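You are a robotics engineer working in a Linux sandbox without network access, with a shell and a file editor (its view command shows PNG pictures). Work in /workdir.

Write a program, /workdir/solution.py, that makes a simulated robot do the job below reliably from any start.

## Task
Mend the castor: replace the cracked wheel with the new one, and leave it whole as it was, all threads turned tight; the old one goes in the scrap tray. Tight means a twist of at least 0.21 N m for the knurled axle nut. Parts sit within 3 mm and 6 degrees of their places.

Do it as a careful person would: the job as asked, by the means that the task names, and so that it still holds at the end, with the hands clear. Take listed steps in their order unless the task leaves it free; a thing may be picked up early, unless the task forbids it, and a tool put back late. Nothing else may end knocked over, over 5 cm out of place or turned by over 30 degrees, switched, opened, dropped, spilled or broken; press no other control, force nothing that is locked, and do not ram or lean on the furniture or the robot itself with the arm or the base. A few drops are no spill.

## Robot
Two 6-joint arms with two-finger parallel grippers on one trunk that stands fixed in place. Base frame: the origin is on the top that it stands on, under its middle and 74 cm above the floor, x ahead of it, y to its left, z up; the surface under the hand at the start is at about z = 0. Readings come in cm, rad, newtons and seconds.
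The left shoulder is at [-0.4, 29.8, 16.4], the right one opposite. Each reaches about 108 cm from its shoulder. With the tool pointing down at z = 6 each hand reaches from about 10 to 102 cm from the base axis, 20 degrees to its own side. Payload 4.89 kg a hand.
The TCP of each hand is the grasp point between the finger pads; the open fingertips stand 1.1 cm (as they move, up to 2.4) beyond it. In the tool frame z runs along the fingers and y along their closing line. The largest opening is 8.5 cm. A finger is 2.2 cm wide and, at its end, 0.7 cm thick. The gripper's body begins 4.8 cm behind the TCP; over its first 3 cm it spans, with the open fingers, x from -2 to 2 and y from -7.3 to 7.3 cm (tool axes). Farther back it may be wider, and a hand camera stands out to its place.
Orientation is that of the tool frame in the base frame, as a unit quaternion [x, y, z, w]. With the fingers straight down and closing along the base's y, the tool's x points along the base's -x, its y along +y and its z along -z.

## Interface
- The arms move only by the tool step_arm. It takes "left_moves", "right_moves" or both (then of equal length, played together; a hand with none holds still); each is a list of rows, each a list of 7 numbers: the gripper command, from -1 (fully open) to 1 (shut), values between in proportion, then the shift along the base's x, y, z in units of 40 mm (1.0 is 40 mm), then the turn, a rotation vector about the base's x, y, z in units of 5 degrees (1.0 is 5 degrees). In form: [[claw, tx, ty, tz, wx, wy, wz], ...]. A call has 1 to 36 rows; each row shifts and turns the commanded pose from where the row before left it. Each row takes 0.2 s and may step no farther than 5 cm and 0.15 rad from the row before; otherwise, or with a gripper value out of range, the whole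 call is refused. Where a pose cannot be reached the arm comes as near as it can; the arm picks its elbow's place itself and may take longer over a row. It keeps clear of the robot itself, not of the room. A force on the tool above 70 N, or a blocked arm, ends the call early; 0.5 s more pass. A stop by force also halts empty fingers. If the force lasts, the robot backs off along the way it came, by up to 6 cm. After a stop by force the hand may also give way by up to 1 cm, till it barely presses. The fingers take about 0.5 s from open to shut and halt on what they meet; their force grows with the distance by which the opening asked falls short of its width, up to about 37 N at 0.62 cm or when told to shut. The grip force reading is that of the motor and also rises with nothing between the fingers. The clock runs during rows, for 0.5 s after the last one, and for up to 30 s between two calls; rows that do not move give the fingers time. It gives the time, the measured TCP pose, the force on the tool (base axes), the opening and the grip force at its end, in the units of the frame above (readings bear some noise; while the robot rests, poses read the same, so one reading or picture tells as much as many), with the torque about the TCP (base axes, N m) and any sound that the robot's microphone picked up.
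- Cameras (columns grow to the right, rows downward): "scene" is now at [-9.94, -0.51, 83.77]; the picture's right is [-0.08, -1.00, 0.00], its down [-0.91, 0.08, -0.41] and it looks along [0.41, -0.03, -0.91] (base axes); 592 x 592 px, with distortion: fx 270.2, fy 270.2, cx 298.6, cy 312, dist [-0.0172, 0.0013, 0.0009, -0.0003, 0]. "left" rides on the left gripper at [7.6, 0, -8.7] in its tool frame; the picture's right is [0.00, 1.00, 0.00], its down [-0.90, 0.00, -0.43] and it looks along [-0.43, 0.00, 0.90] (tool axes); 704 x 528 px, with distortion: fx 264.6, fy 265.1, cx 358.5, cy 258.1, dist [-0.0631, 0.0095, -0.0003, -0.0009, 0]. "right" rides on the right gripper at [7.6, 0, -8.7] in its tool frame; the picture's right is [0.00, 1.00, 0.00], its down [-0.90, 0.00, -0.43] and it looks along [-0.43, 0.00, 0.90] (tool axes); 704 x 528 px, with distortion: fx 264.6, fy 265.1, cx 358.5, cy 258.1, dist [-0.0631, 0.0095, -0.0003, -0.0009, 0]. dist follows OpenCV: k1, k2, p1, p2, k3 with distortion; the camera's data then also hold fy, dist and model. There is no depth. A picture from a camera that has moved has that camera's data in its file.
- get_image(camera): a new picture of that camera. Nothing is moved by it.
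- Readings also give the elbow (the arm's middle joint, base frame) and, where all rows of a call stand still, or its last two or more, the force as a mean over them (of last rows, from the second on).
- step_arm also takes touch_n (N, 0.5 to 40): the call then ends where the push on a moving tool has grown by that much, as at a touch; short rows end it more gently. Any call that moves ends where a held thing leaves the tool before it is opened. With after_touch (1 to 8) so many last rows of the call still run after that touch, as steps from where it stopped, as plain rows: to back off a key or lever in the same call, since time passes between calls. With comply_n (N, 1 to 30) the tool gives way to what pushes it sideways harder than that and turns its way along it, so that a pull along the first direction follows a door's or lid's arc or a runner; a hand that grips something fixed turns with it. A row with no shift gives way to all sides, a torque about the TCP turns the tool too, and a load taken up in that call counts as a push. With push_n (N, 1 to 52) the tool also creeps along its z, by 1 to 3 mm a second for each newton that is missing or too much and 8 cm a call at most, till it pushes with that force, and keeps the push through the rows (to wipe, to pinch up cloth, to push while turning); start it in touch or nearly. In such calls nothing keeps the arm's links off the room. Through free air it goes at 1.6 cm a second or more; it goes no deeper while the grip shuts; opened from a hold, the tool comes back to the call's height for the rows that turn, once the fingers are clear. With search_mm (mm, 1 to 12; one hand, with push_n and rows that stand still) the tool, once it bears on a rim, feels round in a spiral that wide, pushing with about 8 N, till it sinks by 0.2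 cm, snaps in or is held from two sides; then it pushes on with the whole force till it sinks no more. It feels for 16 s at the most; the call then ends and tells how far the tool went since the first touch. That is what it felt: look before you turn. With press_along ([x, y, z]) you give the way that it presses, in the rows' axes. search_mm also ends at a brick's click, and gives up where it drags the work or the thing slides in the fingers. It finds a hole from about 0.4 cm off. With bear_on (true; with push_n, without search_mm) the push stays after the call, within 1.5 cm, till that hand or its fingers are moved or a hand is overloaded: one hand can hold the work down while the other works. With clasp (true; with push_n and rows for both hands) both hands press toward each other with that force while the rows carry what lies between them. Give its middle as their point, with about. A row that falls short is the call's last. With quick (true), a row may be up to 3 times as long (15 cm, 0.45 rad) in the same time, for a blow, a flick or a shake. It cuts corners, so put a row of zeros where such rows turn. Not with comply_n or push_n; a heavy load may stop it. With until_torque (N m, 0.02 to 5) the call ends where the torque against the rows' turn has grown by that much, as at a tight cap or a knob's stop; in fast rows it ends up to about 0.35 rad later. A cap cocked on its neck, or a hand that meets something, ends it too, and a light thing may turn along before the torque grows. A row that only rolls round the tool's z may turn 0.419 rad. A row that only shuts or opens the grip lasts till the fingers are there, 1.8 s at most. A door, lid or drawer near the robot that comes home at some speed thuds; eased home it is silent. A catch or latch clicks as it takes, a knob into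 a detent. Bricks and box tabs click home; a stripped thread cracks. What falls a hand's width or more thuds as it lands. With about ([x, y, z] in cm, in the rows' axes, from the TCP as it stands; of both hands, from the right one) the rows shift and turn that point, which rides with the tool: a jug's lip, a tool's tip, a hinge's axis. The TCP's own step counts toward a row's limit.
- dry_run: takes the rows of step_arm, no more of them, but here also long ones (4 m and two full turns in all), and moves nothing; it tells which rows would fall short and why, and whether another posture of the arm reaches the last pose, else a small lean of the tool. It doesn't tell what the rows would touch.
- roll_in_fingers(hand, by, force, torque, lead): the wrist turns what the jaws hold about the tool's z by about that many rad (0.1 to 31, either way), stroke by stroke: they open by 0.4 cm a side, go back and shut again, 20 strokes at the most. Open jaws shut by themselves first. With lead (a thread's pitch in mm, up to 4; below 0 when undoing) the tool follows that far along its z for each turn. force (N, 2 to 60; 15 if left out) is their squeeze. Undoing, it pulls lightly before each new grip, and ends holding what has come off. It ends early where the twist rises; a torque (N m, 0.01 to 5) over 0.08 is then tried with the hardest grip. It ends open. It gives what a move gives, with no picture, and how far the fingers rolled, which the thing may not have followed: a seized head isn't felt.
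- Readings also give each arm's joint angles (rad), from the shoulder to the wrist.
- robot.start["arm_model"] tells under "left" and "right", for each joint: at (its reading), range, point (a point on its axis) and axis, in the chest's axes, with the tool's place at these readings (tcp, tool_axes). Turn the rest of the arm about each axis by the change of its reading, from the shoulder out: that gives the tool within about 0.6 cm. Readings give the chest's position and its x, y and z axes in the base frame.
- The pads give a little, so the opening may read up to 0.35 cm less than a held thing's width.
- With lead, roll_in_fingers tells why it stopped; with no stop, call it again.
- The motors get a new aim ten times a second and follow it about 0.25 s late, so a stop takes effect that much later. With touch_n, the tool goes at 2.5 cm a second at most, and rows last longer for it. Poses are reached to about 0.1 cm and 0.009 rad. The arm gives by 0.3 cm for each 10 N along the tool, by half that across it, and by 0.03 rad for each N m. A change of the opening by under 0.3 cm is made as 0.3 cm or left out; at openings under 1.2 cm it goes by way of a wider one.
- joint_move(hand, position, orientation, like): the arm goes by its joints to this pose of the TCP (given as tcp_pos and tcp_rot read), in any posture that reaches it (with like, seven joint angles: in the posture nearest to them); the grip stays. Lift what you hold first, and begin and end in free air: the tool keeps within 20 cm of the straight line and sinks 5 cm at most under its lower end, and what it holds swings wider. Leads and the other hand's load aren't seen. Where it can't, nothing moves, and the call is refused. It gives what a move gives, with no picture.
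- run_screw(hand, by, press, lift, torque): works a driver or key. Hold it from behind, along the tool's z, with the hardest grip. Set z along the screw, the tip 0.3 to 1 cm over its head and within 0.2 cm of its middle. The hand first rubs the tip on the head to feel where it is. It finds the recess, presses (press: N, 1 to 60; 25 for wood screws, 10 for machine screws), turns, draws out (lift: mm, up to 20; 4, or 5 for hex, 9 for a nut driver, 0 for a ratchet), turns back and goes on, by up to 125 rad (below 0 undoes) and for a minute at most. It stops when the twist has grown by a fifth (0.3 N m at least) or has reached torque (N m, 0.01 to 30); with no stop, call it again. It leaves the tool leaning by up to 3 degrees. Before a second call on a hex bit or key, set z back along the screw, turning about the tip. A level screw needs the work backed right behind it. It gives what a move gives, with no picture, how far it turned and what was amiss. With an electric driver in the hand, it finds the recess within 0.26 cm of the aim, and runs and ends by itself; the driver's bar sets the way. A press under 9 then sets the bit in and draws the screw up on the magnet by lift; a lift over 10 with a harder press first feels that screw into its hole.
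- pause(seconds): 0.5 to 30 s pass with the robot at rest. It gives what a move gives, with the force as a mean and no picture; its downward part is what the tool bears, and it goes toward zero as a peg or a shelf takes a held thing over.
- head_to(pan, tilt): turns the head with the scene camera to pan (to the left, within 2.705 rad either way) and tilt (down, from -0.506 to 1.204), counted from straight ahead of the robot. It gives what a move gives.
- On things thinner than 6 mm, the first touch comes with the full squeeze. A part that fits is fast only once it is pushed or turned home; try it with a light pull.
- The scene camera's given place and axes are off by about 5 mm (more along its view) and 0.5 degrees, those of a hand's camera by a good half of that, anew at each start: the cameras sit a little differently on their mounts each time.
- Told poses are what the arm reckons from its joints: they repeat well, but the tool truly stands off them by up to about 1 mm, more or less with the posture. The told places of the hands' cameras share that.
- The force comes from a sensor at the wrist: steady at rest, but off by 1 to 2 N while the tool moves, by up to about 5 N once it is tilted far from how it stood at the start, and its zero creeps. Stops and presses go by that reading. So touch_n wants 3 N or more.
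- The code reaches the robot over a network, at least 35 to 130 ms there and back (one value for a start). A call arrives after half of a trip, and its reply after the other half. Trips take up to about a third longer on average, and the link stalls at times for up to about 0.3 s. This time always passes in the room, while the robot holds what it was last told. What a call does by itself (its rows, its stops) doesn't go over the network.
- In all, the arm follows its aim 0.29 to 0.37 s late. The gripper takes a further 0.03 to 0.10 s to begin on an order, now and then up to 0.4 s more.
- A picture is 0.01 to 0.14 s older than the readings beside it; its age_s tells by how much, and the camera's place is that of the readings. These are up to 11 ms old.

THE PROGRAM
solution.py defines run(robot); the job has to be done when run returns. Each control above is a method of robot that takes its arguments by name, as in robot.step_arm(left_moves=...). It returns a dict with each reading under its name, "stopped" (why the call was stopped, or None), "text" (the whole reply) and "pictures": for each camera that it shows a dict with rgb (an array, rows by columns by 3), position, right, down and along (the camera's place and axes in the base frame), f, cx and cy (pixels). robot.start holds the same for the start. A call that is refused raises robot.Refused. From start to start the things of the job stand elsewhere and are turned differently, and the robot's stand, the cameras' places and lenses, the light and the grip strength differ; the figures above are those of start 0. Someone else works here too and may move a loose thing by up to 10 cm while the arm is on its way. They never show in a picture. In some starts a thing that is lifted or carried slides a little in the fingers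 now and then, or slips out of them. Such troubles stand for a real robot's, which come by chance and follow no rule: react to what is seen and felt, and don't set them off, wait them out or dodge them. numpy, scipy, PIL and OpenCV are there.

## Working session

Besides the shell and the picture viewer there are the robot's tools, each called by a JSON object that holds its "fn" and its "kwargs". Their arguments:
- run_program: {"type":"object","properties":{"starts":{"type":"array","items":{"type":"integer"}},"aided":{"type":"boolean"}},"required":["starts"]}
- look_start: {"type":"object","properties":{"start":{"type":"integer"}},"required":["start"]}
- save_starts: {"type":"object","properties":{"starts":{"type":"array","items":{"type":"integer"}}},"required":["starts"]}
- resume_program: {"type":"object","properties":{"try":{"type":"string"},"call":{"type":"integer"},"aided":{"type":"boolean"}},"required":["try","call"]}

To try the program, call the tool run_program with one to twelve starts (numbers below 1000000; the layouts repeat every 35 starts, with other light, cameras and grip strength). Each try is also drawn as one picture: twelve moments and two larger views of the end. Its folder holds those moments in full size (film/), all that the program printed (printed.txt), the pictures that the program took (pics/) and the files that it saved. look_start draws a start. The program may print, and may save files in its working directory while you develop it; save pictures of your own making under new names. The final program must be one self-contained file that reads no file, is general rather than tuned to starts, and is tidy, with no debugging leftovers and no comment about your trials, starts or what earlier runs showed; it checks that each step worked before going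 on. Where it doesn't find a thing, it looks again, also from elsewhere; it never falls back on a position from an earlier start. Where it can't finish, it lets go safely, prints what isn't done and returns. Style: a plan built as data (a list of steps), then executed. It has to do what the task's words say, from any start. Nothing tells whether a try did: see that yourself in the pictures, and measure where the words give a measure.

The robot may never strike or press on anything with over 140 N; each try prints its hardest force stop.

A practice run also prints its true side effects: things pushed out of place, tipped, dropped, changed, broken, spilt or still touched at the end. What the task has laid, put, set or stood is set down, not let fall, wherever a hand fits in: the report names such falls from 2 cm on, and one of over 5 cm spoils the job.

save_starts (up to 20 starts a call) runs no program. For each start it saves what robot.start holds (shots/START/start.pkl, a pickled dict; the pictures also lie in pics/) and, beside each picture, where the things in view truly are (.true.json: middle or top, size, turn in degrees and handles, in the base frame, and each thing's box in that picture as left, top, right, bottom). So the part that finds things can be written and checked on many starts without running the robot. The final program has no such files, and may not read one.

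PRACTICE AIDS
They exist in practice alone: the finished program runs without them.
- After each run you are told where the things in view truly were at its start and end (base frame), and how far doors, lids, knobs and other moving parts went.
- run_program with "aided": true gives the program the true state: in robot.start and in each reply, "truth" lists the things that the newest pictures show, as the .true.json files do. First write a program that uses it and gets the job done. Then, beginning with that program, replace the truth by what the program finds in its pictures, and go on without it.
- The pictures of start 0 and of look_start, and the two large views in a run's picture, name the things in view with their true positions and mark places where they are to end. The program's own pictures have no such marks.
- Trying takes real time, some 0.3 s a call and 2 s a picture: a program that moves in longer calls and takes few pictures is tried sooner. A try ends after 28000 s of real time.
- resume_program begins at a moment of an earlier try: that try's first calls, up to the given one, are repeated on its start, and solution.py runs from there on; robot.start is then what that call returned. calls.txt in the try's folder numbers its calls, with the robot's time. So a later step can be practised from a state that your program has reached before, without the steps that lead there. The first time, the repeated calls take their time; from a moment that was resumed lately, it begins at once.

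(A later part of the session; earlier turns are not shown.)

```bash
cd /workdir; cat src/30_view.py src/40_table.py src/50_arm.py
```

```text
# ---------------------------------------------------------------- pictures

# Least and most greenness, warmth and lightness (logarithmic), counted from the table's colour.
COLOURS = {
    "table": ((-0.085, -0.07, -1.4), (0.12, 0.07, 0.7)),
    "grey": ((-0.25, -0.09, -0.5), (-0.085, 0.09, 1.2)),
    "steel": ((-0.25, -0.09, -1.0), (-0.075, 0.11, 1.2)),
    "black": ((-0.30, -0.12, -3.0), (-0.07, 0.12, -0.35)),
    "brass": ((-0.16, 0.11, -0.9), (0.25, 0.65, 1.0)),
    "brown": ((-0.22, 0.10, -1.4), (0.03, 0.45, 0.3)),
    "yellow": ((0.05, 0.38, -1.0), (0.80, 1.30, 0.8)),
    "red": ((-1.20, 0.25, -1.5), (-0.25, 1.20, 0.6)),
    "blue": ((-0.50, -0.80, -1.8), (0.00, -0.13, 0.6)),
}
COLOUR_BLUR = np.array([0.03, 0.04, 0.2])


def told_pose(picture):
    axes = np.stack([picture["right"], picture["down"], picture["along"]], axis=1)
    return pose(picture["position"], Rotation.from_matrix(axes).as_rotvec())


class View:
    """One picture, the camera's nominal pose and its correction, and the table's colour in that camera."""

    def __init__(self, picture, nominal, correction, table_colour=None, blockers=()):
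        self.rgb = np.asarray(picture["rgb"])[:, :, :3].astype(np.float32)
        self.nominal, self.correction = nominal, correction
        self.focal = np.array([picture["f"], picture.get("fy", picture["f"])])
        self.centre = np.array([picture["cx"], picture["cy"]])
        self.dist = np.asarray(picture.get("dist", np.zeros(5)), float)
        self.blockers = blockers
        self._slopes = {}
        red, green, blue = np.log(cv2.GaussianBlur(self.rgb, (0, 0), 0.9) + 4).transpose(2, 0, 1)
        self.colours = np.dstack([green - (red + blue) / 2, (red - blue) / 2, (red + green + blue) / 3])
        self.table_colour = self._commonest_green() if table_colour is None else table_colour

    def _commonest_green(self):
        ahead = np.mgrid[5:70, -45:45, 0:1].reshape(3, -1).T
        colours = sample(self.colours, self.project(ahead[self.sees(ahead)]))
        alike = np.abs(colours[::10, None, :2] - colours[:, :2]).max(axis=2) < 0.035
        best = (alike @ (np.clip(colours[:, 0] - 0.05, 0, 0.12) * (colours[:, 2] > 3.9))).argmax()
        return np.median(colours[alike[best]], axis=0)

    @property
    def camera(self):
        return self.nominal @ pose(self.correction[:3], self.correction[3:])

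    def project(self, points):
        """Pixels of points; those behind the camera or far aside land outside the picture."""
        local = carry(inverse(self.camera), points)
        depth = np.maximum(local[..., 2], 1e-3)
        x, y = local[..., 0] / depth, local[..., 1] / depth
        k1, k2, p1, p2, k3 = self.dist
        r2 = np.minimum(x * x + y * y, 4.0)
        radial = 1 + r2 * (k1 + r2 * (k2 + r2 * k3))
        bent = np.stack([x * radial + 2 * p1 * x * y + p2 * (r2 + 2 * x * x),
                         y * radial + p1 * (r2 + 2 * y * y) + 2 * p2 * x * y], axis=-1)
        return np.where(r2[..., None] < 4.0, bent * self.focal + self.centre, -1e3)

    def inside(self, pixels, margin=3):
        size = np.array(self.rgb.shape[1::-1])
        return ((pixels >= margin) & (pixels < size - 1 - margin)).all(axis=-1)

    def sees(self, points, blockers=()):
        """Which points are in the picture and hidden neither by the gripper nor by the blockers."""
        seen = self.inside(self.project(points))
        for shape, where in [*self.blockers, *blockers]:
            back = inverse(where)
            seen &= ~shape.hides(carry(back, points), carry(back, self.camera[:3, 3]))
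        return seen

    def likeness(self, colour, points):
        """From 0 to 1, how much the picture has this colour at the points."""
        low, high = COLOURS[colour]
        found = sample(self.colours, self.project(points)) - self.table_colour
        return np.clip(0.5 + np.minimum(found - low, high - found) / COLOUR_BLUR, 0, 1).prod(axis=-1)

    def edge_strength(self, pixels, normals, blur):
        """The picture's slope across the given directions, over all three colours."""
        if blur not in self._slopes:
            smooth = cv2.GaussianBlur(np.log(self.rgb + 40), (0, 0), blur)
            self._slopes[blur] = [cv2.Sobel(smooth, cv2.CV_32F, *d) * blur / 8 for d in ((1, 0), (0, 1))]
        dx, dy = (sample(slope, pixels) for slope in self._slopes[blur])
        return np.sqrt(((dx * normals[..., :1] + dy * normals[..., 1:]) ** 2).mean(axis=-1))


def sample(image, pixels):
    """Bilinear values of an image at pixels of any array shape; zero outside it."""
    flat = pixels.reshape(-1, 2).astype(np.float32)
    padded = np.vstack([flat, np.zeros((-len(flat) % 1024 or 1024, 2), np.float32)]).reshape(-1, 1024, 2)
    values = cv2.remap(image, padded, None, cv2.INTER_LINEAR)
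    return values.reshape(-1, *image.shape[2:])[:len(flat)].reshape(*pixels.shape[:-1], *image.shape[2:])


def outline(view, shape, where, blockers=()):
    """The shape's visible edge points (in its own frame), with their pixels and normals."""
    points = carry(where, shape.points)
    seen = view.sees(points, [(shape, where), *blockers])
    pixels = view.project(points[seen])
    along = view.project(carry(where, (shape.points + 0.02 * shape.tangents)[seen])) - pixels
    along /= np.linalg.norm(along, axis=1, keepdims=True) + 1e-12
    return shape.points[seen], pixels, along[:, ::-1] * (1, -1)


def best_shift(view, pixels, normals, span):
    """The shift, by up to span pixels, that lays an outline best on the picture's edges."""
    shifts = np.mgrid[-span:span + 1:1.5, -span:span + 1:1.5].reshape(2, -1).T
    skip = len(pixels) // 250 + 1
    strength = view.edge_strength(pixels[::skip] + shifts[:, None], normals[::skip], 1.3)
    merit = (strength / (strength + 0.05)).sum(axis=1) * (1 - 0.1 * (shifts ** 2).sum(axis=1) / span ** 2)
    return shifts[merit.argmax()]


def match_edges(view, shape, where, reach, blockers=(), span=0):
    """Looks across each visible edge point for the picture's edge, up to reach pixels off."""
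    points, pixels, normals = outline(view, shape, where, blockers)
    if span:
        pixels = pixels + best_shift(view, pixels, normals, span)
    offsets = np.arange(-reach - 0.5, reach + 0.75, 0.5)
    strength = view.edge_strength(pixels[:, None] + offsets[:, None] * normals[:, None], normals[:, None],
                                  0.8 if reach <= 3 else 1.3)
    before, here, after = strength[:, :-2], strength[:, 1:-1], strength[:, 2:]
    merit = np.where((here >= before) & (here > after), here / (here + 0.04), 0.0)
    best = (merit * np.exp(-0.5 * (offsets[1:-1] / (0.7 * reach)) ** 2)).argmax(axis=1)
    before, here, after, merit = (a[np.arange(len(best)), best] for a in (before, here, after, merit))
    offset = offsets[1:-1][best] + 0.25 * np.clip((before - after) / (before - 2 * here + after - 1e-9), -1, 1)
    weight = np.where(merit > 0, here ** 2 / (here ** 2 + 0.02 ** 2), 0.0)
    return points, pixels + offset[:, None] * normals, normals, weight, offset


def align(shape, views, placing, spread, span=12, blockers=()):
    """Least-squares fit of a shape's edges to pictures in which it lies up to span pixels off.

    placing(values) gives the shape's pose; the values start at zero and are held there as weakly
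    as spread says. Returns the pose and the share of its edge points that the pictures bear out.
    """
    values, spread = np.zeros(len(spread)), np.array(spread, float)

    def matched(reach, within=0):
        where = placing(values)
        return [match_edges(view, shape, where, reach, blockers, within) for view in views]

    def errors(scaled, matches, softness):
        parts, where = [scaled], placing(scaled * spread)
        for view, (points, targets, normals, weight, _) in zip(views, matches):
            error = ((view.project(carry(where, points)) - targets) * normals).sum(axis=1)
            parts.append(np.sign(error) * softness * np.sqrt(weight * np.log1p((error / softness) ** 2)))
        return np.concatenate(parts)

    for reach, within, softness in ((5, span, 4.0), (5, 0, 1.2), (4, 0, 1.0), (3, 0, 0.7), (2, 0, 0.5), (2, 0, 0.5)):
        values = spread * optimize.least_squares(errors, values / spread, args=(matched(reach, within), softness),
                                                 max_nfev=12).x
    agree = np.concatenate([weight * (np.abs(offset) < 0.9) for *_, weight, offset in matched(2)])
    return placing(values), float(agree.mean()) if len(agree) >= 20 else 0.0


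def search(shape, views, middle, radius, yaws=(0.0,), step=0.4, count=3):
    """The likeliest places of a shape on the table, judged by its colours: (merit, pose), best first."""
    inner = int(radius / step)
    rim = int(max(np.hypot(*points[:, :2].T).max() for _, points in shape.patches) / step) + 2
    axis = np.arange(-inner - rim, inner + rim + 1) * step
    plane = np.stack(np.meshgrid(middle[0] + axis, middle[1] + axis, [0.0], indexing="ij"), -1).reshape(-1, 3)
    totals = {colour: 0.0 for colour, _ in shape.patches}
    for colour, points in shape.patches:
        cells = plane + points[0, 2] * UP
        seen = np.array([view.sees(cells) for view in views])
        likeness = (seen * [view.likeness(colour, cells) for view in views]).sum(axis=0)
        likeness = np.where(seen.any(axis=0), likeness / np.maximum(seen.sum(axis=0), 1), 0.25)
        likeness = likeness.reshape(len(axis), -1).astype(np.float32)
        corners = [np.round(carry(level(0, 0, 0, yaw), points)[:, :2] / step).astype(int) + rim for yaw in yaws]
        totals[colour] += np.array([sum(likeness[i:i + 2 * inner + 1, j:j + 2 * inner + 1] for i, j in turned)
                                    for turned in corners])
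    shares = [total / sum(len(p) for c, p in shape.patches if c == colour) for colour, total in totals.items()]
    merit = np.prod(shares, axis=0) ** (1 / len(shares))
    best = ndimage.gaussian_filter(merit.max(axis=0), 1.0)
    peaks = np.argwhere((best == ndimage.maximum_filter(best, int(5 / step))) & (best > 0.3))
    peaks = sorted(peaks, key=lambda peak: -best[tuple(peak)])[:count]
    return [(float(best[i, j]), level(middle[0] + axis[i + rim], middle[1] + axis[j + rim], 0,
                                      yaws[merit[:, i, j].argmax()])) for i, j in peaks]


# ---------------------------------------------------------------- the table

class Table:
    """Where bare table has been seen, and where something unknown stands, which counts as tall."""

    TALL = 28.0

    def __init__(self):
        self.cells = np.moveaxis(np.mgrid[-15:100, -80:81, 0:1], 0, -1)[:, :, 0].astype(float)
        self.bare = np.zeros(self.cells.shape[:2], bool)
        self.covered = self.bare.copy()

    def note(self, view, things):
        """Takes in a view; things are the (shape, pose) of what is known to be there."""
        cells = self.cells.reshape(-1, 3)
        seen = view.sees(cells, things).reshape(self.bare.shape)
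        bare = view.likeness("table", self.cells) > 0.5
        self.bare |= seen & bare
        self.covered |= seen & ~bare

    def columns(self, things):
        """All that stands in the hand's way, as (x, y, height)."""
        known = np.vstack([carry(where, shape.columns()) for shape, where in things])
        unknown = self.cells[ndimage.binary_opening(self.covered & ~self.bare, np.ones((3, 3)))]
        apart = spatial.cKDTree(known[:, :2]).query(unknown[:, :2])[0] > 2.5
        return np.vstack([known, unknown[apart] + self.TALL * UP])

    def room(self, things, points):
        """How far points are from anything but bare table, and from anything that is high."""
        columns = self.columns(things)
        holes = self.cells[ndimage.binary_opening(~self.bare, np.ones((2, 2)))]
        return [spatial.cKDTree(others[:, :2]).query(points[..., :2])[0]
                for others in (np.vstack([columns, holes]), columns[columns[:, 2] > 6])]


# ---------------------------------------------------------------- an arm

class Arm:
    FLIP = pose(turn=(0, np.pi, 0))
    WRIST_OFFSET = 13.3      # of the hand from the plane in which the arm folds
    ROLL_LIMIT = 2.9

    def __init__(self, robot, side):
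        self.robot, self.side = robot, side
        self.sign = 1 if side == "left" else -1
        self.state = robot.start
        self.base = np.add(robot.start["arm_model"][side]["point"][0], robot.start["chest position"])[:2]
        self.mount = self.table_colour = None
        self.mount_correction = np.zeros(6)
        self.claw = -1.0
        self.aim = self.hand

    def reading(self, name):
        return np.array(self.state[f"{self.side}_{name}"], float)

    @property
    def hand(self):
        return pose(self.reading("tcp_pos"), Rotation.from_quat(self.reading("tcp_rot")).as_rotvec()) @ self.FLIP

    @property
    def opening(self):
        return float(self.reading("opening"))

    def rest(self, seconds=0.5):
        self.state = self.robot.pause(seconds=seconds)

    def look(self):
        """A view from the hand's camera, which is taken to be fixed to the hand."""
        self.rest()
        picture = self.robot.get_image(camera=self.side)["pictures"][self.side]
        if self.mount is None:
            self.mount = inverse(self.hand) @ told_pose(picture)
        view = View(picture, self.hand @ self.mount, self.mount_correction, self.table_colour,
                    [(gripper_shape(self.opening), self.hand)])
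        self.table_colour = view.table_colour
        return view

    def polar(self, hand):
        """A pose as the arm's heading, the reach, the height and the wrist's roll."""
        x, y = hand[:2, 3] - self.base
        reach = max(np.hypot(x, y), self.WRIST_OFFSET)
        heading = np.arctan2(y, x) + self.sign * np.arcsin(self.WRIST_OFFSET / reach)
        return np.array([heading, reach, hand[2, 3], wrap(yaw_of(hand) - heading)])

    def from_polar(self, heading, reach, z, roll):
        bearing = heading - self.sign * np.arcsin(self.WRIST_OFFSET / reach)
        return level(*(self.base + reach * np.array([np.cos(bearing), np.sin(bearing)])), z, heading + roll)

    def rolled(self, hand, roll):
        """The same place with the wrist at this roll."""
        return level(*hand[:3, 3], self.polar(hand)[0] + np.clip(roll, -self.ROLL_LIMIT, self.ROLL_LIMIT))

    def arc(self, start, goal, count=10):
        """Poses that lead round the arm's base and keep the wrist within its range."""
        first, last = self.polar(start), self.polar(goal)
        return [self.from_polar(*between) for between in np.linspace(first, last, count + 1)[1:-1]] + [goal]

    def rows(self, poses, step=4.0, turn=0.14):
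        rows, here = [], self.aim
        for there in poses:
            shift, spin = (there - here)[:3, 3], turn_of(there @ inverse(here))
            count = int(max(np.linalg.norm(shift) / step, np.linalg.norm(spin) / turn)) + 1
            rows += [[self.claw, *(shift / 4 / count).tolist(), *(np.degrees(spin) / 5 / count).tolist()]] * count
            here = there
        return rows

    def play(self, rows, goal, **options):
        """Runs rows that lead to the goal; tells whether the touch or twist that options ask for ended them."""
        for first in range(0, len(rows), 36):
            self.state = self.robot.step_arm(**{f"{self.side}_moves": rows[first:first + 36]}, **options)
            why = self.state["stopped"]
            if why:
                way = (goal - self.aim)[:3, 3]
                share = (self.hand - self.aim)[:3, 3] @ way / max(way @ way, 1e-9)
                self.aim = level(*(share * way)) @ self.aim if "row's line" in why else self.hand
                if options and "asked" in why:
                    return True
                raise Trouble(why)
        self.aim = goal
        return False

    def move(self, *poses):
        for way in (poses, poses[-1:]):
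            self.play(self.rows(way), way[-1])
            if np.linalg.norm((self.hand - self.aim)[:3, 3]) < 0.5:
                return
            self.aim = self.hand
        raise Trouble("the arm fell short of its aim")

    def go_to_height(self, z):
        self.move(at_height(self.aim, z))

    def feel_to_height(self, z, step=0.2, force=4.0):
        """Moves slowly up or down; tells whether the hand touched something on the way."""
        goal = at_height(self.aim, z)
        return self.play(self.rows([goal], step), goal, touch_n=force)

    def settle(self, goal):
        """Comes down to a pose in stages, each of which makes up for the error of the last."""
        self.move(raised(goal, 0.6))
        for above in (0.3, 0.0):
            error = inverse(self.hand) @ at_height(goal, self.hand[2, 3])
            self.move(at_height(self.aim @ pose(0.8 * error[:3, 3], 0.8 * turn_of(error)), goal[2, 3] + above))

    def roll(self, angle, per_row=0.4, **options):
        count = int(abs(angle) / per_row) + 1
        spin = np.degrees(self.aim[:3, 2] * angle / count) / 5
        return self.play([[self.claw, 0.0, 0.0, 0.0, *spin.tolist()]] * count,
                         self.aim @ level(0, 0, 0, angle), **options)

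    def jaws(self, opening):
        self.claw = float(np.clip(1 - opening / 4.25, -1, 1))
        self.play([[self.claw] + [0.0] * 6] * 2, self.aim)

    def reaches(self, poses):
        rows = self.rows(poses, step=60, turn=1.5)
        return "every row is in reach" in self.robot.dry_run(**{f"{self.side}_moves": rows})["text"]
```

```bash
cd /workdir; cat src/60_job.py src/70_plan.py
```

```text
# ---------------------------------------------------------------- the job

CRUISE = 18.0            # TCP height at which a held part clears the castor
HIGH = 32.0              # TCP height at which the hand clears everything on the table
AXLE_TIP = 11.65
PITCH = 0.125
STROKE = 5.2
PLAY = 1.3               # how much wider than a part the jaws open for it
AGREEMENT = 0.35         # share of a shape's edges that a picture must bear out


def turns(count, period=2 * np.pi):
    return np.arange(count) * period / count


class Job:
    def __init__(self, robot):
        self.robot = robot
        self.arms = {side: Arm(robot, side) for side in ("left", "right")}
        self.arm = None
        self.table = Table()
        self.parts = make_parts()
        self.tray = Part("scrap tray", tray_shape(), 0, 0, 0, is_round=False, place="table")
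        self.frame = frame_shape()
        self.castor = None
        self.held = None
        self.in_hand = None

    # ------------------------------------------------------------ what is where

    def seat(self, part):
        return raised(self.castor, part.seat)

    def things(self, but=None):
        """Shape and pose of all that is known to stand on the table."""
        return [(self.frame, self.castor)] + [
            (thing.shape, thing.where) for thing in [self.tray, *self.parts.values()]
            if thing is not but and thing.where is not None and thing.place != "hand"]

    def whole_castor(self):
        return castor_shape([part for part in self.parts.values() if part.place == "axle"])

    def overview(self):
        picture = self.robot.get_image(camera="scene")["pictures"]["scene"]
        return View(picture, told_pose(picture), np.zeros(6))

    def look(self):
        view = self.arm.look()
        if self.held:
            view.blockers.append((self.held.shape, self.arm.hand @ self.in_hand))
        return view

    def refine(self, thing, views, guess, span=12):
        """Fits a thing that lies level to the views: its pose, and how well they agree."""
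        spread = (0.5, 0.5, 1e-6 if thing.is_round else 0.1)
        return align(thing.shape, views, lambda v: guess @ level(v[0], v[1], 0, v[2]), spread, span,
                     self.things(but=thing))

    def locate(self, thing, view, radius=16.0, others=()):
        """Looks for a thing on the table, within radius of its last place; None if the view doesn't show it."""
        middle = self.castor if thing.where is None else thing.where
        yaws = (0.0,) if thing.is_round else turns(48)
        step = max(min(thing.shape.columns()[:, 1].max() / 5, 0.6), 0.3)
        found = []
        for merit, guess in search(thing.shape, [view, *others], middle[:2, 3], radius, yaws, step, count=4):
            if all(distance(guess, where) > 3 for _, where in self.things(but=thing)):
                where, agreement = self.refine(thing, [view], guess)
                if agreement > AGREEMENT and merit > 0.45:
                    found.append((agreement * merit - 0.002 * distance(where, middle), where))
        return max(found, key=lambda entry: entry[0])[1] if found else None

    def lookouts(self, thing):
        """Poses from which to look for a thing, the nearest to its last place first."""
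        last = self.castor if thing.where is None else thing.where
        spots = [self.arm.from_polar(self.arm.polar(self.castor)[0] + aside, reach, HIGH, roll)
                 for aside, reach, roll in ((0, 35, 0), (0.7, 46, 0), (-0.7, 46, 0), (0, 35, 1.6), (0, 35, -1.6),
                                            (-0.7, 46, 2.8), (0.7, 46, 2.8), (0, 35, 2.8))]
        return sorted(spots, key=lambda spot: distance(spot, last))

    def hunt(self, thing):
        """Searches the whole table for a thing."""
        for lookout in self.lookouts(thing):
            if self.arm.reaches(self.route(lookout)):
                self.travel(lookout)
                view = self.look()
                where = self.locate(thing, view, radius=60.0)
                if where is not None:
                    thing.where = where
                    self.table.note(view, self.things())
                    return
        raise Trouble(f"the {thing.name} is nowhere to be seen")

    # ------------------------------------------------------------ moving about

    def gap(self, hand, opening, columns):
        """The hand's least sideways distance from what stands on the table."""
        near = columns[np.abs(columns[:, :2] - hand[:2, 3]).max(axis=1) < 20]
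        return hand_shape(opening).gap(carry(inverse(hand), near))

    def route(self, goal):
        """Up, across and down to a pose; across at the lowest height that is clear."""
        start, columns = self.arm.aim, self.table.columns(self.things())
        for height in (CRUISE, HIGH):
            ends = [at_height(end, max(end[2, 3], height)) for end in (start, goal)]
            across = self.arm.arc(*ends, count=int(distance(start, goal) / 4 + abs(
                self.arm.polar(goal)[3] - self.arm.polar(start)[3]) / 0.4) + 1)
            if all(self.gap(hand, self.arm.opening, columns) > 1.5 for hand in across[:-1]):
                break
        return [ends[0], *across, goal]

    def travel(self, goal):
        up, *across, down = self.route(goal)
        if up[2, 3] > self.arm.hand[2, 3] + 0.5:
            self.arm.move(up)
        self.arm.move(*across)
        if down[2, 3] < self.arm.hand[2, 3] - 0.5:
            self.arm.move(down)

    def best_pose(self, poses, opening, but, wanted=2.5):
        """The first of the hand's poses that it reaches and that leaves it room, else the roomiest."""
        columns = self.table.columns(self.things(but))
        gaps = [min(self.gap(hand, opening, columns), wanted) for hand in poses]
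        for index in np.argsort(-np.array(gaps), kind="stable"):
            if gaps[index] > 0 and self.arm.reaches(self.route(poses[index])):
                return poses[index]
        raise Trouble("no pose with room for the hand is in reach")

    def round_about(self, hand):
        """The pose with all rolls of the wrist, the least turned first."""
        rolls = sorted(np.linspace(-2.8, 2.8, 15), key=lambda roll: abs(roll - self.arm.polar(hand)[3]))
        return [hand] + [self.arm.rolled(hand, roll) for roll in rolls]

    # ------------------------------------------------------------ getting ready

    def find_castor(self):
        """Finds the castor roughly, and with it the arm that is to work."""
        pan, tilt = self.robot.start["head pan, tilt"]
        views = [arm.look() for arm in self.arms.values()]
        for aside in (0.0, 0.4, -0.4):
            if aside:
                self.robot.head_to(pan=pan + aside, tilt=tilt - 0.1)
            views = [self.overview(), *views]
            found = search(self.whole_castor(), views[:1], (35, 0), 60, turns(48), step=0.6)
            if found and found[0][0] > 0.55:
                self.castor = found[0][1]
                self.arm = self.arms["left" if self.castor[1, 3] > 0 else "right"]
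                self.first_views = views
                return
        raise Trouble("the castor is nowhere to be seen")

    def park_other_arm(self):
        arm = next(arm for arm in self.arms.values() if arm is not self.arm)
        lifted = raised(arm.aim, 6)
        arm.move(lifted, *arm.arc(lifted, arm.from_polar(-arm.sign * 0.8, 30, 62, 0)))

    def survey(self):
        """Looks over the table from above the castor."""
        lifted = at_height(self.arm.aim, max(self.arm.aim[2, 3], HIGH + 2))
        self.arm.move(lifted, *self.arm.arc(lifted, at_height(self.castor, HIGH)))
        view, whole = self.look(), self.whole_castor()
        found = search(whole, [view], self.castor[:2, 3], 8, turns(96), step=0.3)
        if not found:
            raise Trouble("the hand's camera doesn't show the castor")
        self.castor, agreement = align(whole, [view], lambda v: found[0][1] @ level(v[0], v[1], 0, v[2]),
                                       (1, 1, 0.1))
        self.first_views += [view, self.overview()]
        for part in self.parts.values():
            if part.place == "axle":
                part.where = self.seat(part)
        for thing in (self.tray, self.parts["new wheel"]):
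            thing.where = self.locate(thing, view, radius=55.0)
        for seen in self.first_views:
            self.table.note(seen, self.things())
        for thing in (self.tray, self.parts["new wheel"]):
            if thing.where is None:
                self.hunt(thing)

    def measure_castor(self):
        """Fits the castor's place and the camera's mount together to views from four sides."""
        views = []
        for roll in (2.34, 0.78, -0.78, -2.34):
            self.travel(self.arm.rolled(at_height(self.castor, CRUISE - 1), roll))
            views.append(self.look())
        rough, mount = raised(self.castor, AXLE_TIP), self.arm.mount_correction

        def placing(values):
            mount[:] = values[:6]
            return rough @ pose((*values[6:8], 0), values[8:]) @ level(0, 0, -AXLE_TIP)

        fitted, agreement = align(self.whole_castor(), views, placing,
                                  [0.3] * 3 + [0.008] * 3 + [0.5, 0.5, 0.004, 0.004, 0.05], span=18)
        if agreement < 0.45:
            raise Trouble("the close views of the castor don't agree")
        self.castor = level(*carry(fitted, AXLE_TIP * UP)[:2], 0, yaw_of(fitted))
        for part in self.parts.values():
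            if part.place == "axle":
                part.where = self.seat(part)

    # ------------------------------------------------------------ holding a part

    def grip(self, part):
        self.arm.jaws(0)
        if not -0.45 < self.arm.opening - part.width < 0.25:
            self.arm.jaws(part.width + PLAY)
            raise Trouble(f"the jaws didn't shut on the {part.name}")
        self.held, self.in_hand = part, inverse(part.grip)
        part.place = "hand"

    def let_go(self, place, where):
        part = self.held
        self.arm.jaws(part.width + PLAY)
        self.held, part.place, part.where = None, place, where

    def check_hold(self):
        """Measures how the part lies in the hand."""
        part, hand, view = self.held, self.arm.hand, self.arm.look()
        about = level(part.grip_x, 0, part.bite)
        guess = hand @ self.in_hand @ about
        spread = (0.3, 0.3, 0.15, 0.02, 0.02, 1e-6 if part.is_round else 0.03)
        where, agreement = align(part.shape, [view], lambda v: guess @ pose(v[:3], v[3:]) @ inverse(about),
                                 spread, span=18)
        if agreement < AGREEMENT or not -0.45 < self.arm.opening - part.width < 0.25:
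            raise Trouble(f"the {part.name} isn't seen in the hand")
        self.in_hand = inverse(hand) @ where

    def hand_for(self, where):
        """The hand's pose that brings the held part to this pose."""
        part, hand = self.held, where @ inverse(self.in_hand)
        turned = level(0, 0, 0, yaw_of(where if part.is_round else hand))
        return level(*(where[:3, 3] - carry(turned, self.in_hand[:3, 3])), yaw_of(turned))

    def lower_round(self, part, hand):
        """Lowers the open fingers round a part; for a thin one, until they feel what it lies on."""
        if part.bite < 0.15:
            if not self.arm.feel_to_height(hand[2, 3] - 0.5, step=0.1):
                raise Trouble(f"the fingers didn't feel what the {part.name} lies on")
            too_high = self.arm.hand[2, 3] - hand[2, 3]
            self.arm.move(raised(self.arm.aim, 0.2))
        else:
            self.arm.feel_to_height(hand[2, 3], step=0.3)
            too_high = self.arm.hand[2, 3] - hand[2, 3]
        if too_high > 0.3:
            raise Trouble(f"the fingers met something above the {part.name}")

    def take_off(self, part):
        hand = self.seat(part) @ part.grip
        if part.bite < 0.15:
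            hand = hand @ level(0, 0, 0, self.arm.sign * np.pi / 2)
        self.arm.jaws(part.width + PLAY)
        self.travel(at_height(hand, CRUISE))
        self.arm.settle(at_height(hand, max(hand[2, 3] + part.height - part.bite + 0.5, AXLE_TIP + 0.5)))
        self.lower_round(part, hand)
        self.grip(part)
        self.draw_off()

    def draw_off(self):
        if self.arm.feel_to_height(AXLE_TIP + 0.8 + self.held.grip[2, 3], step=0.5, force=15):
            raise Trouble(f"the {self.held.name} sticks on the axle")
        self.arm.go_to_height(CRUISE)
        self.check_hold()

    def pick_up(self, part):
        self.arm.jaws(part.width + PLAY)
        hand = None
        for look in range(6):
            if hand is None:
                hand = part.where @ part.grip
                hand = self.best_pose(self.round_about(level(*hand[:3, 3], yaw_of(self.castor)))
                                      if part.is_round else [hand], part.width + PLAY, part)
                self.travel(at_height(hand, CRUISE))
            view = self.look()
            where = self.locate(part, view)
            if where is None:
                self.hunt(part)
                hand = None
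                continue
            moved, part.where = distance(where, part.where), where
            self.table.note(view, self.things())
            if moved > 1.5:
                hand = None
                continue
            hand = level(*(where @ part.grip)[:3, 3], yaw_of(hand if part.is_round else where))
            hover = raised(hand, part.height - part.bite + 1.5)
            if self.arm.hand[2, 3] < hover[2, 3] + 1:
                break
            self.arm.move(hover)
        else:
            raise Trouble(f"the {part.name} doesn't stay in one place")
        self.arm.settle(raised(hand, part.height - part.bite + 0.5))
        self.lower_round(part, hand)
        self.grip(part)
        self.arm.go_to_height(CRUISE)
        self.check_hold()

    # ------------------------------------------------------------ putting a part somewhere

    def set_down(self, where, place):
        """Lowers the held part until it stands, and lets go of it."""
        hand, part = self.hand_for(where), self.held
        self.arm.move(raised(hand, 5.5))
        touched = (self.arm.feel_to_height(hand[2, 3] + 0.8, step=0.5)
                   or self.arm.feel_to_height(hand[2, 3] - 0.8, step=0.15))
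        if not touched or self.arm.hand[2, 3] - hand[2, 3] > 0.4:
            raise Trouble(f"the {part.name} didn't come to stand where it should")
        self.let_go(place, where)
        self.arm.go_to_height(CRUISE)

    def free_places(self, part):
        """Poses for a part on bare table with room round them, the handiest first."""
        grips = self.table.cells[::2, ::2].reshape(-1, 3)
        reach = np.hypot(*(grips[:, :2] - self.arm.base).T)
        grips = grips[(reach > 29) & (reach < 68)]
        turned = level(0, 0, 0, yaw_of(self.castor)) @ level(-part.grip_x, 0, 0)
        outline_points = np.vstack([np.zeros(3), carry(turned, part.shape.columns()[::3])])
        clear, from_high = self.table.room(self.things(), grips[:, None] + outline_points)
        cost = np.hypot(*(grips[:, :2] - self.castor[:2, 3]).T)
        cost += 6 * np.maximum(5.5 - clear.min(axis=1), 0) + 6 * np.maximum(14 - from_high[:, 0], 0)
        usable = (clear.min(axis=1) > 3) & (from_high[:, 0] > 11)
        return [level(*grip) @ turned for grip in grips[usable][cost[usable].argsort()]]

    def is_bare(self, view, part, where):
        around = np.mgrid[-2:2.1:1, -2:2.1:1, 0:1].reshape(3, -1).T
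        points = (carry(where, part.shape.columns()[::3] * (1, 1, 0))[:, None] + around).reshape(-1, 3)
        points = points[view.sees(points, self.things())]
        return (view.likeness("table", points) < 0.3).sum() <= 0.01 * len(points)

    def lay_aside(self, part):
        refused = []
        for where in self.free_places(part):
            if len(refused) > 12:
                break
            if any(distance(where, other) < 6 for other in refused):
                continue
            hand = self.hand_for(where)
            if self.arm.reaches(self.route(hand)):
                self.travel(at_height(hand, CRUISE))
                self.check_hold()
                if self.is_bare(self.look(), part, where):
                    self.set_down(where, "table")
                    return self.check_lies(part)
            refused.append(where)
        raise Trouble(f"there is no free place for the {part.name}")

    def check_lies(self, part):
        where, agreement = self.refine(part, [self.look()], part.where)
        if agreement < AGREEMENT:
            raise Trouble(f"the {part.name} isn't seen where it was put")
        part.where = where

    def scrap(self, part):
        for look in range(4):
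            spots = [self.tray.where @ level(x, y, 0.4) for x, y in
                     [(0, 0), *itertools.product((-1.3, 0, 1.3), repeat=2)]]
            poses = [hand for spot in spots for hand in
                     self.round_about(level(*(spot @ part.grip)[:3, 3], yaw_of(self.castor)))[:8]]
            hand = self.best_pose(poses, part.width + PLAY, self.tray, wanted=1.5)
            self.travel(at_height(hand, CRUISE))
            self.check_hold()
            where = self.locate(self.tray, self.look())
            if where is None:
                self.hunt(self.tray)
                continue
            moved, self.tray.where = where[:2, 3] - self.tray.where[:2, 3], where
            if np.hypot(*moved) < 1.5:
                self.set_down(level(*(hand[:2, 3] + moved), 0.4, yaw_of(hand)), "tray")
                return self.check_lies(part)
        raise Trouble("the scrap tray doesn't stay in one place")

    def thread_on(self, part, depth, yaw):
        """Brings the held part over the axle and lowers it until its foot is at this height."""
        goal = level(*self.castor[:2, 3], depth, yaw)
        self.travel(at_height(self.hand_for(goal), CRUISE))
        self.check_hold()
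        hand = self.hand_for(goal)
        self.arm.settle(raised(hand, AXLE_TIP + 0.6 - depth))
        touched = self.arm.feel_to_height(hand[2, 3] - 0.5, force=6)
        short = self.arm.hand[2, 3] - hand[2, 3]
        print("   thread_on", part.name, touched, round(short, 2))
        if not touched or short > 0.15:
            raise Trouble(f"the {part.name} didn't go down the axle")

    def fit(self, part):
        self.thread_on(part, part.seat, yaw_of(self.castor))
        self.let_go("axle", self.seat(part))
        self.arm.go_to_height(CRUISE)
        self.check_lies(part)

    # ------------------------------------------------------------ the thread

    def unscrew(self, nut):
        hand = self.arm.rolled(self.seat(nut) @ nut.grip, -STROKE / 2)
        self.arm.jaws(nut.width + PLAY)
        self.travel(at_height(hand, CRUISE))
        self.arm.settle(raised(hand, nut.height))
        self.lower_round(nut, hand)
        for stroke in range(1, 13):
            self.grip(nut)
            self.arm.roll(STROKE)
            risen = hand[2, 3] + min(stroke * STROKE / (2 * np.pi) * PITCH, 0.9)
            if not self.arm.feel_to_height(risen + 0.7, step=0.1, force=5):
                return self.draw_off()
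            self.arm.go_to_height(risen)
            self.let_go("axle", nut.where)
            self.arm.roll(-STROKE)
        raise Trouble("the nut doesn't come off")

    def screw_on(self, nut):
        self.thread_on(nut, 11.4, yaw_of(self.arm.rolled(self.castor, STROKE / 2)))

    def clear(self):
        self.arm.go_to_height(HIGH)


# ---------------------------------------------------------------- the plan

ABOVE_THE_WHEEL = ["washer", "fork plate", "thread guard", "outer wheel", "brake block"]

PLAN = [
    ("find_castor",), ("park_other_arm",), ("survey",), ("measure_castor",),
    ("unscrew", "nut"), ("lay_aside", "nut"),
    *[(action, name) for name in ABOVE_THE_WHEEL for action in ("take_off", "lay_aside")],
    ("take_off", "cracked wheel"), ("scrap", "cracked wheel"),
    *[(action, name) for name in ["new wheel", *ABOVE_THE_WHEEL[::-1]] for action in ("pick_up", "fit")],
    ("pick_up", "nut"), ("screw_on", "nut"),
]
```

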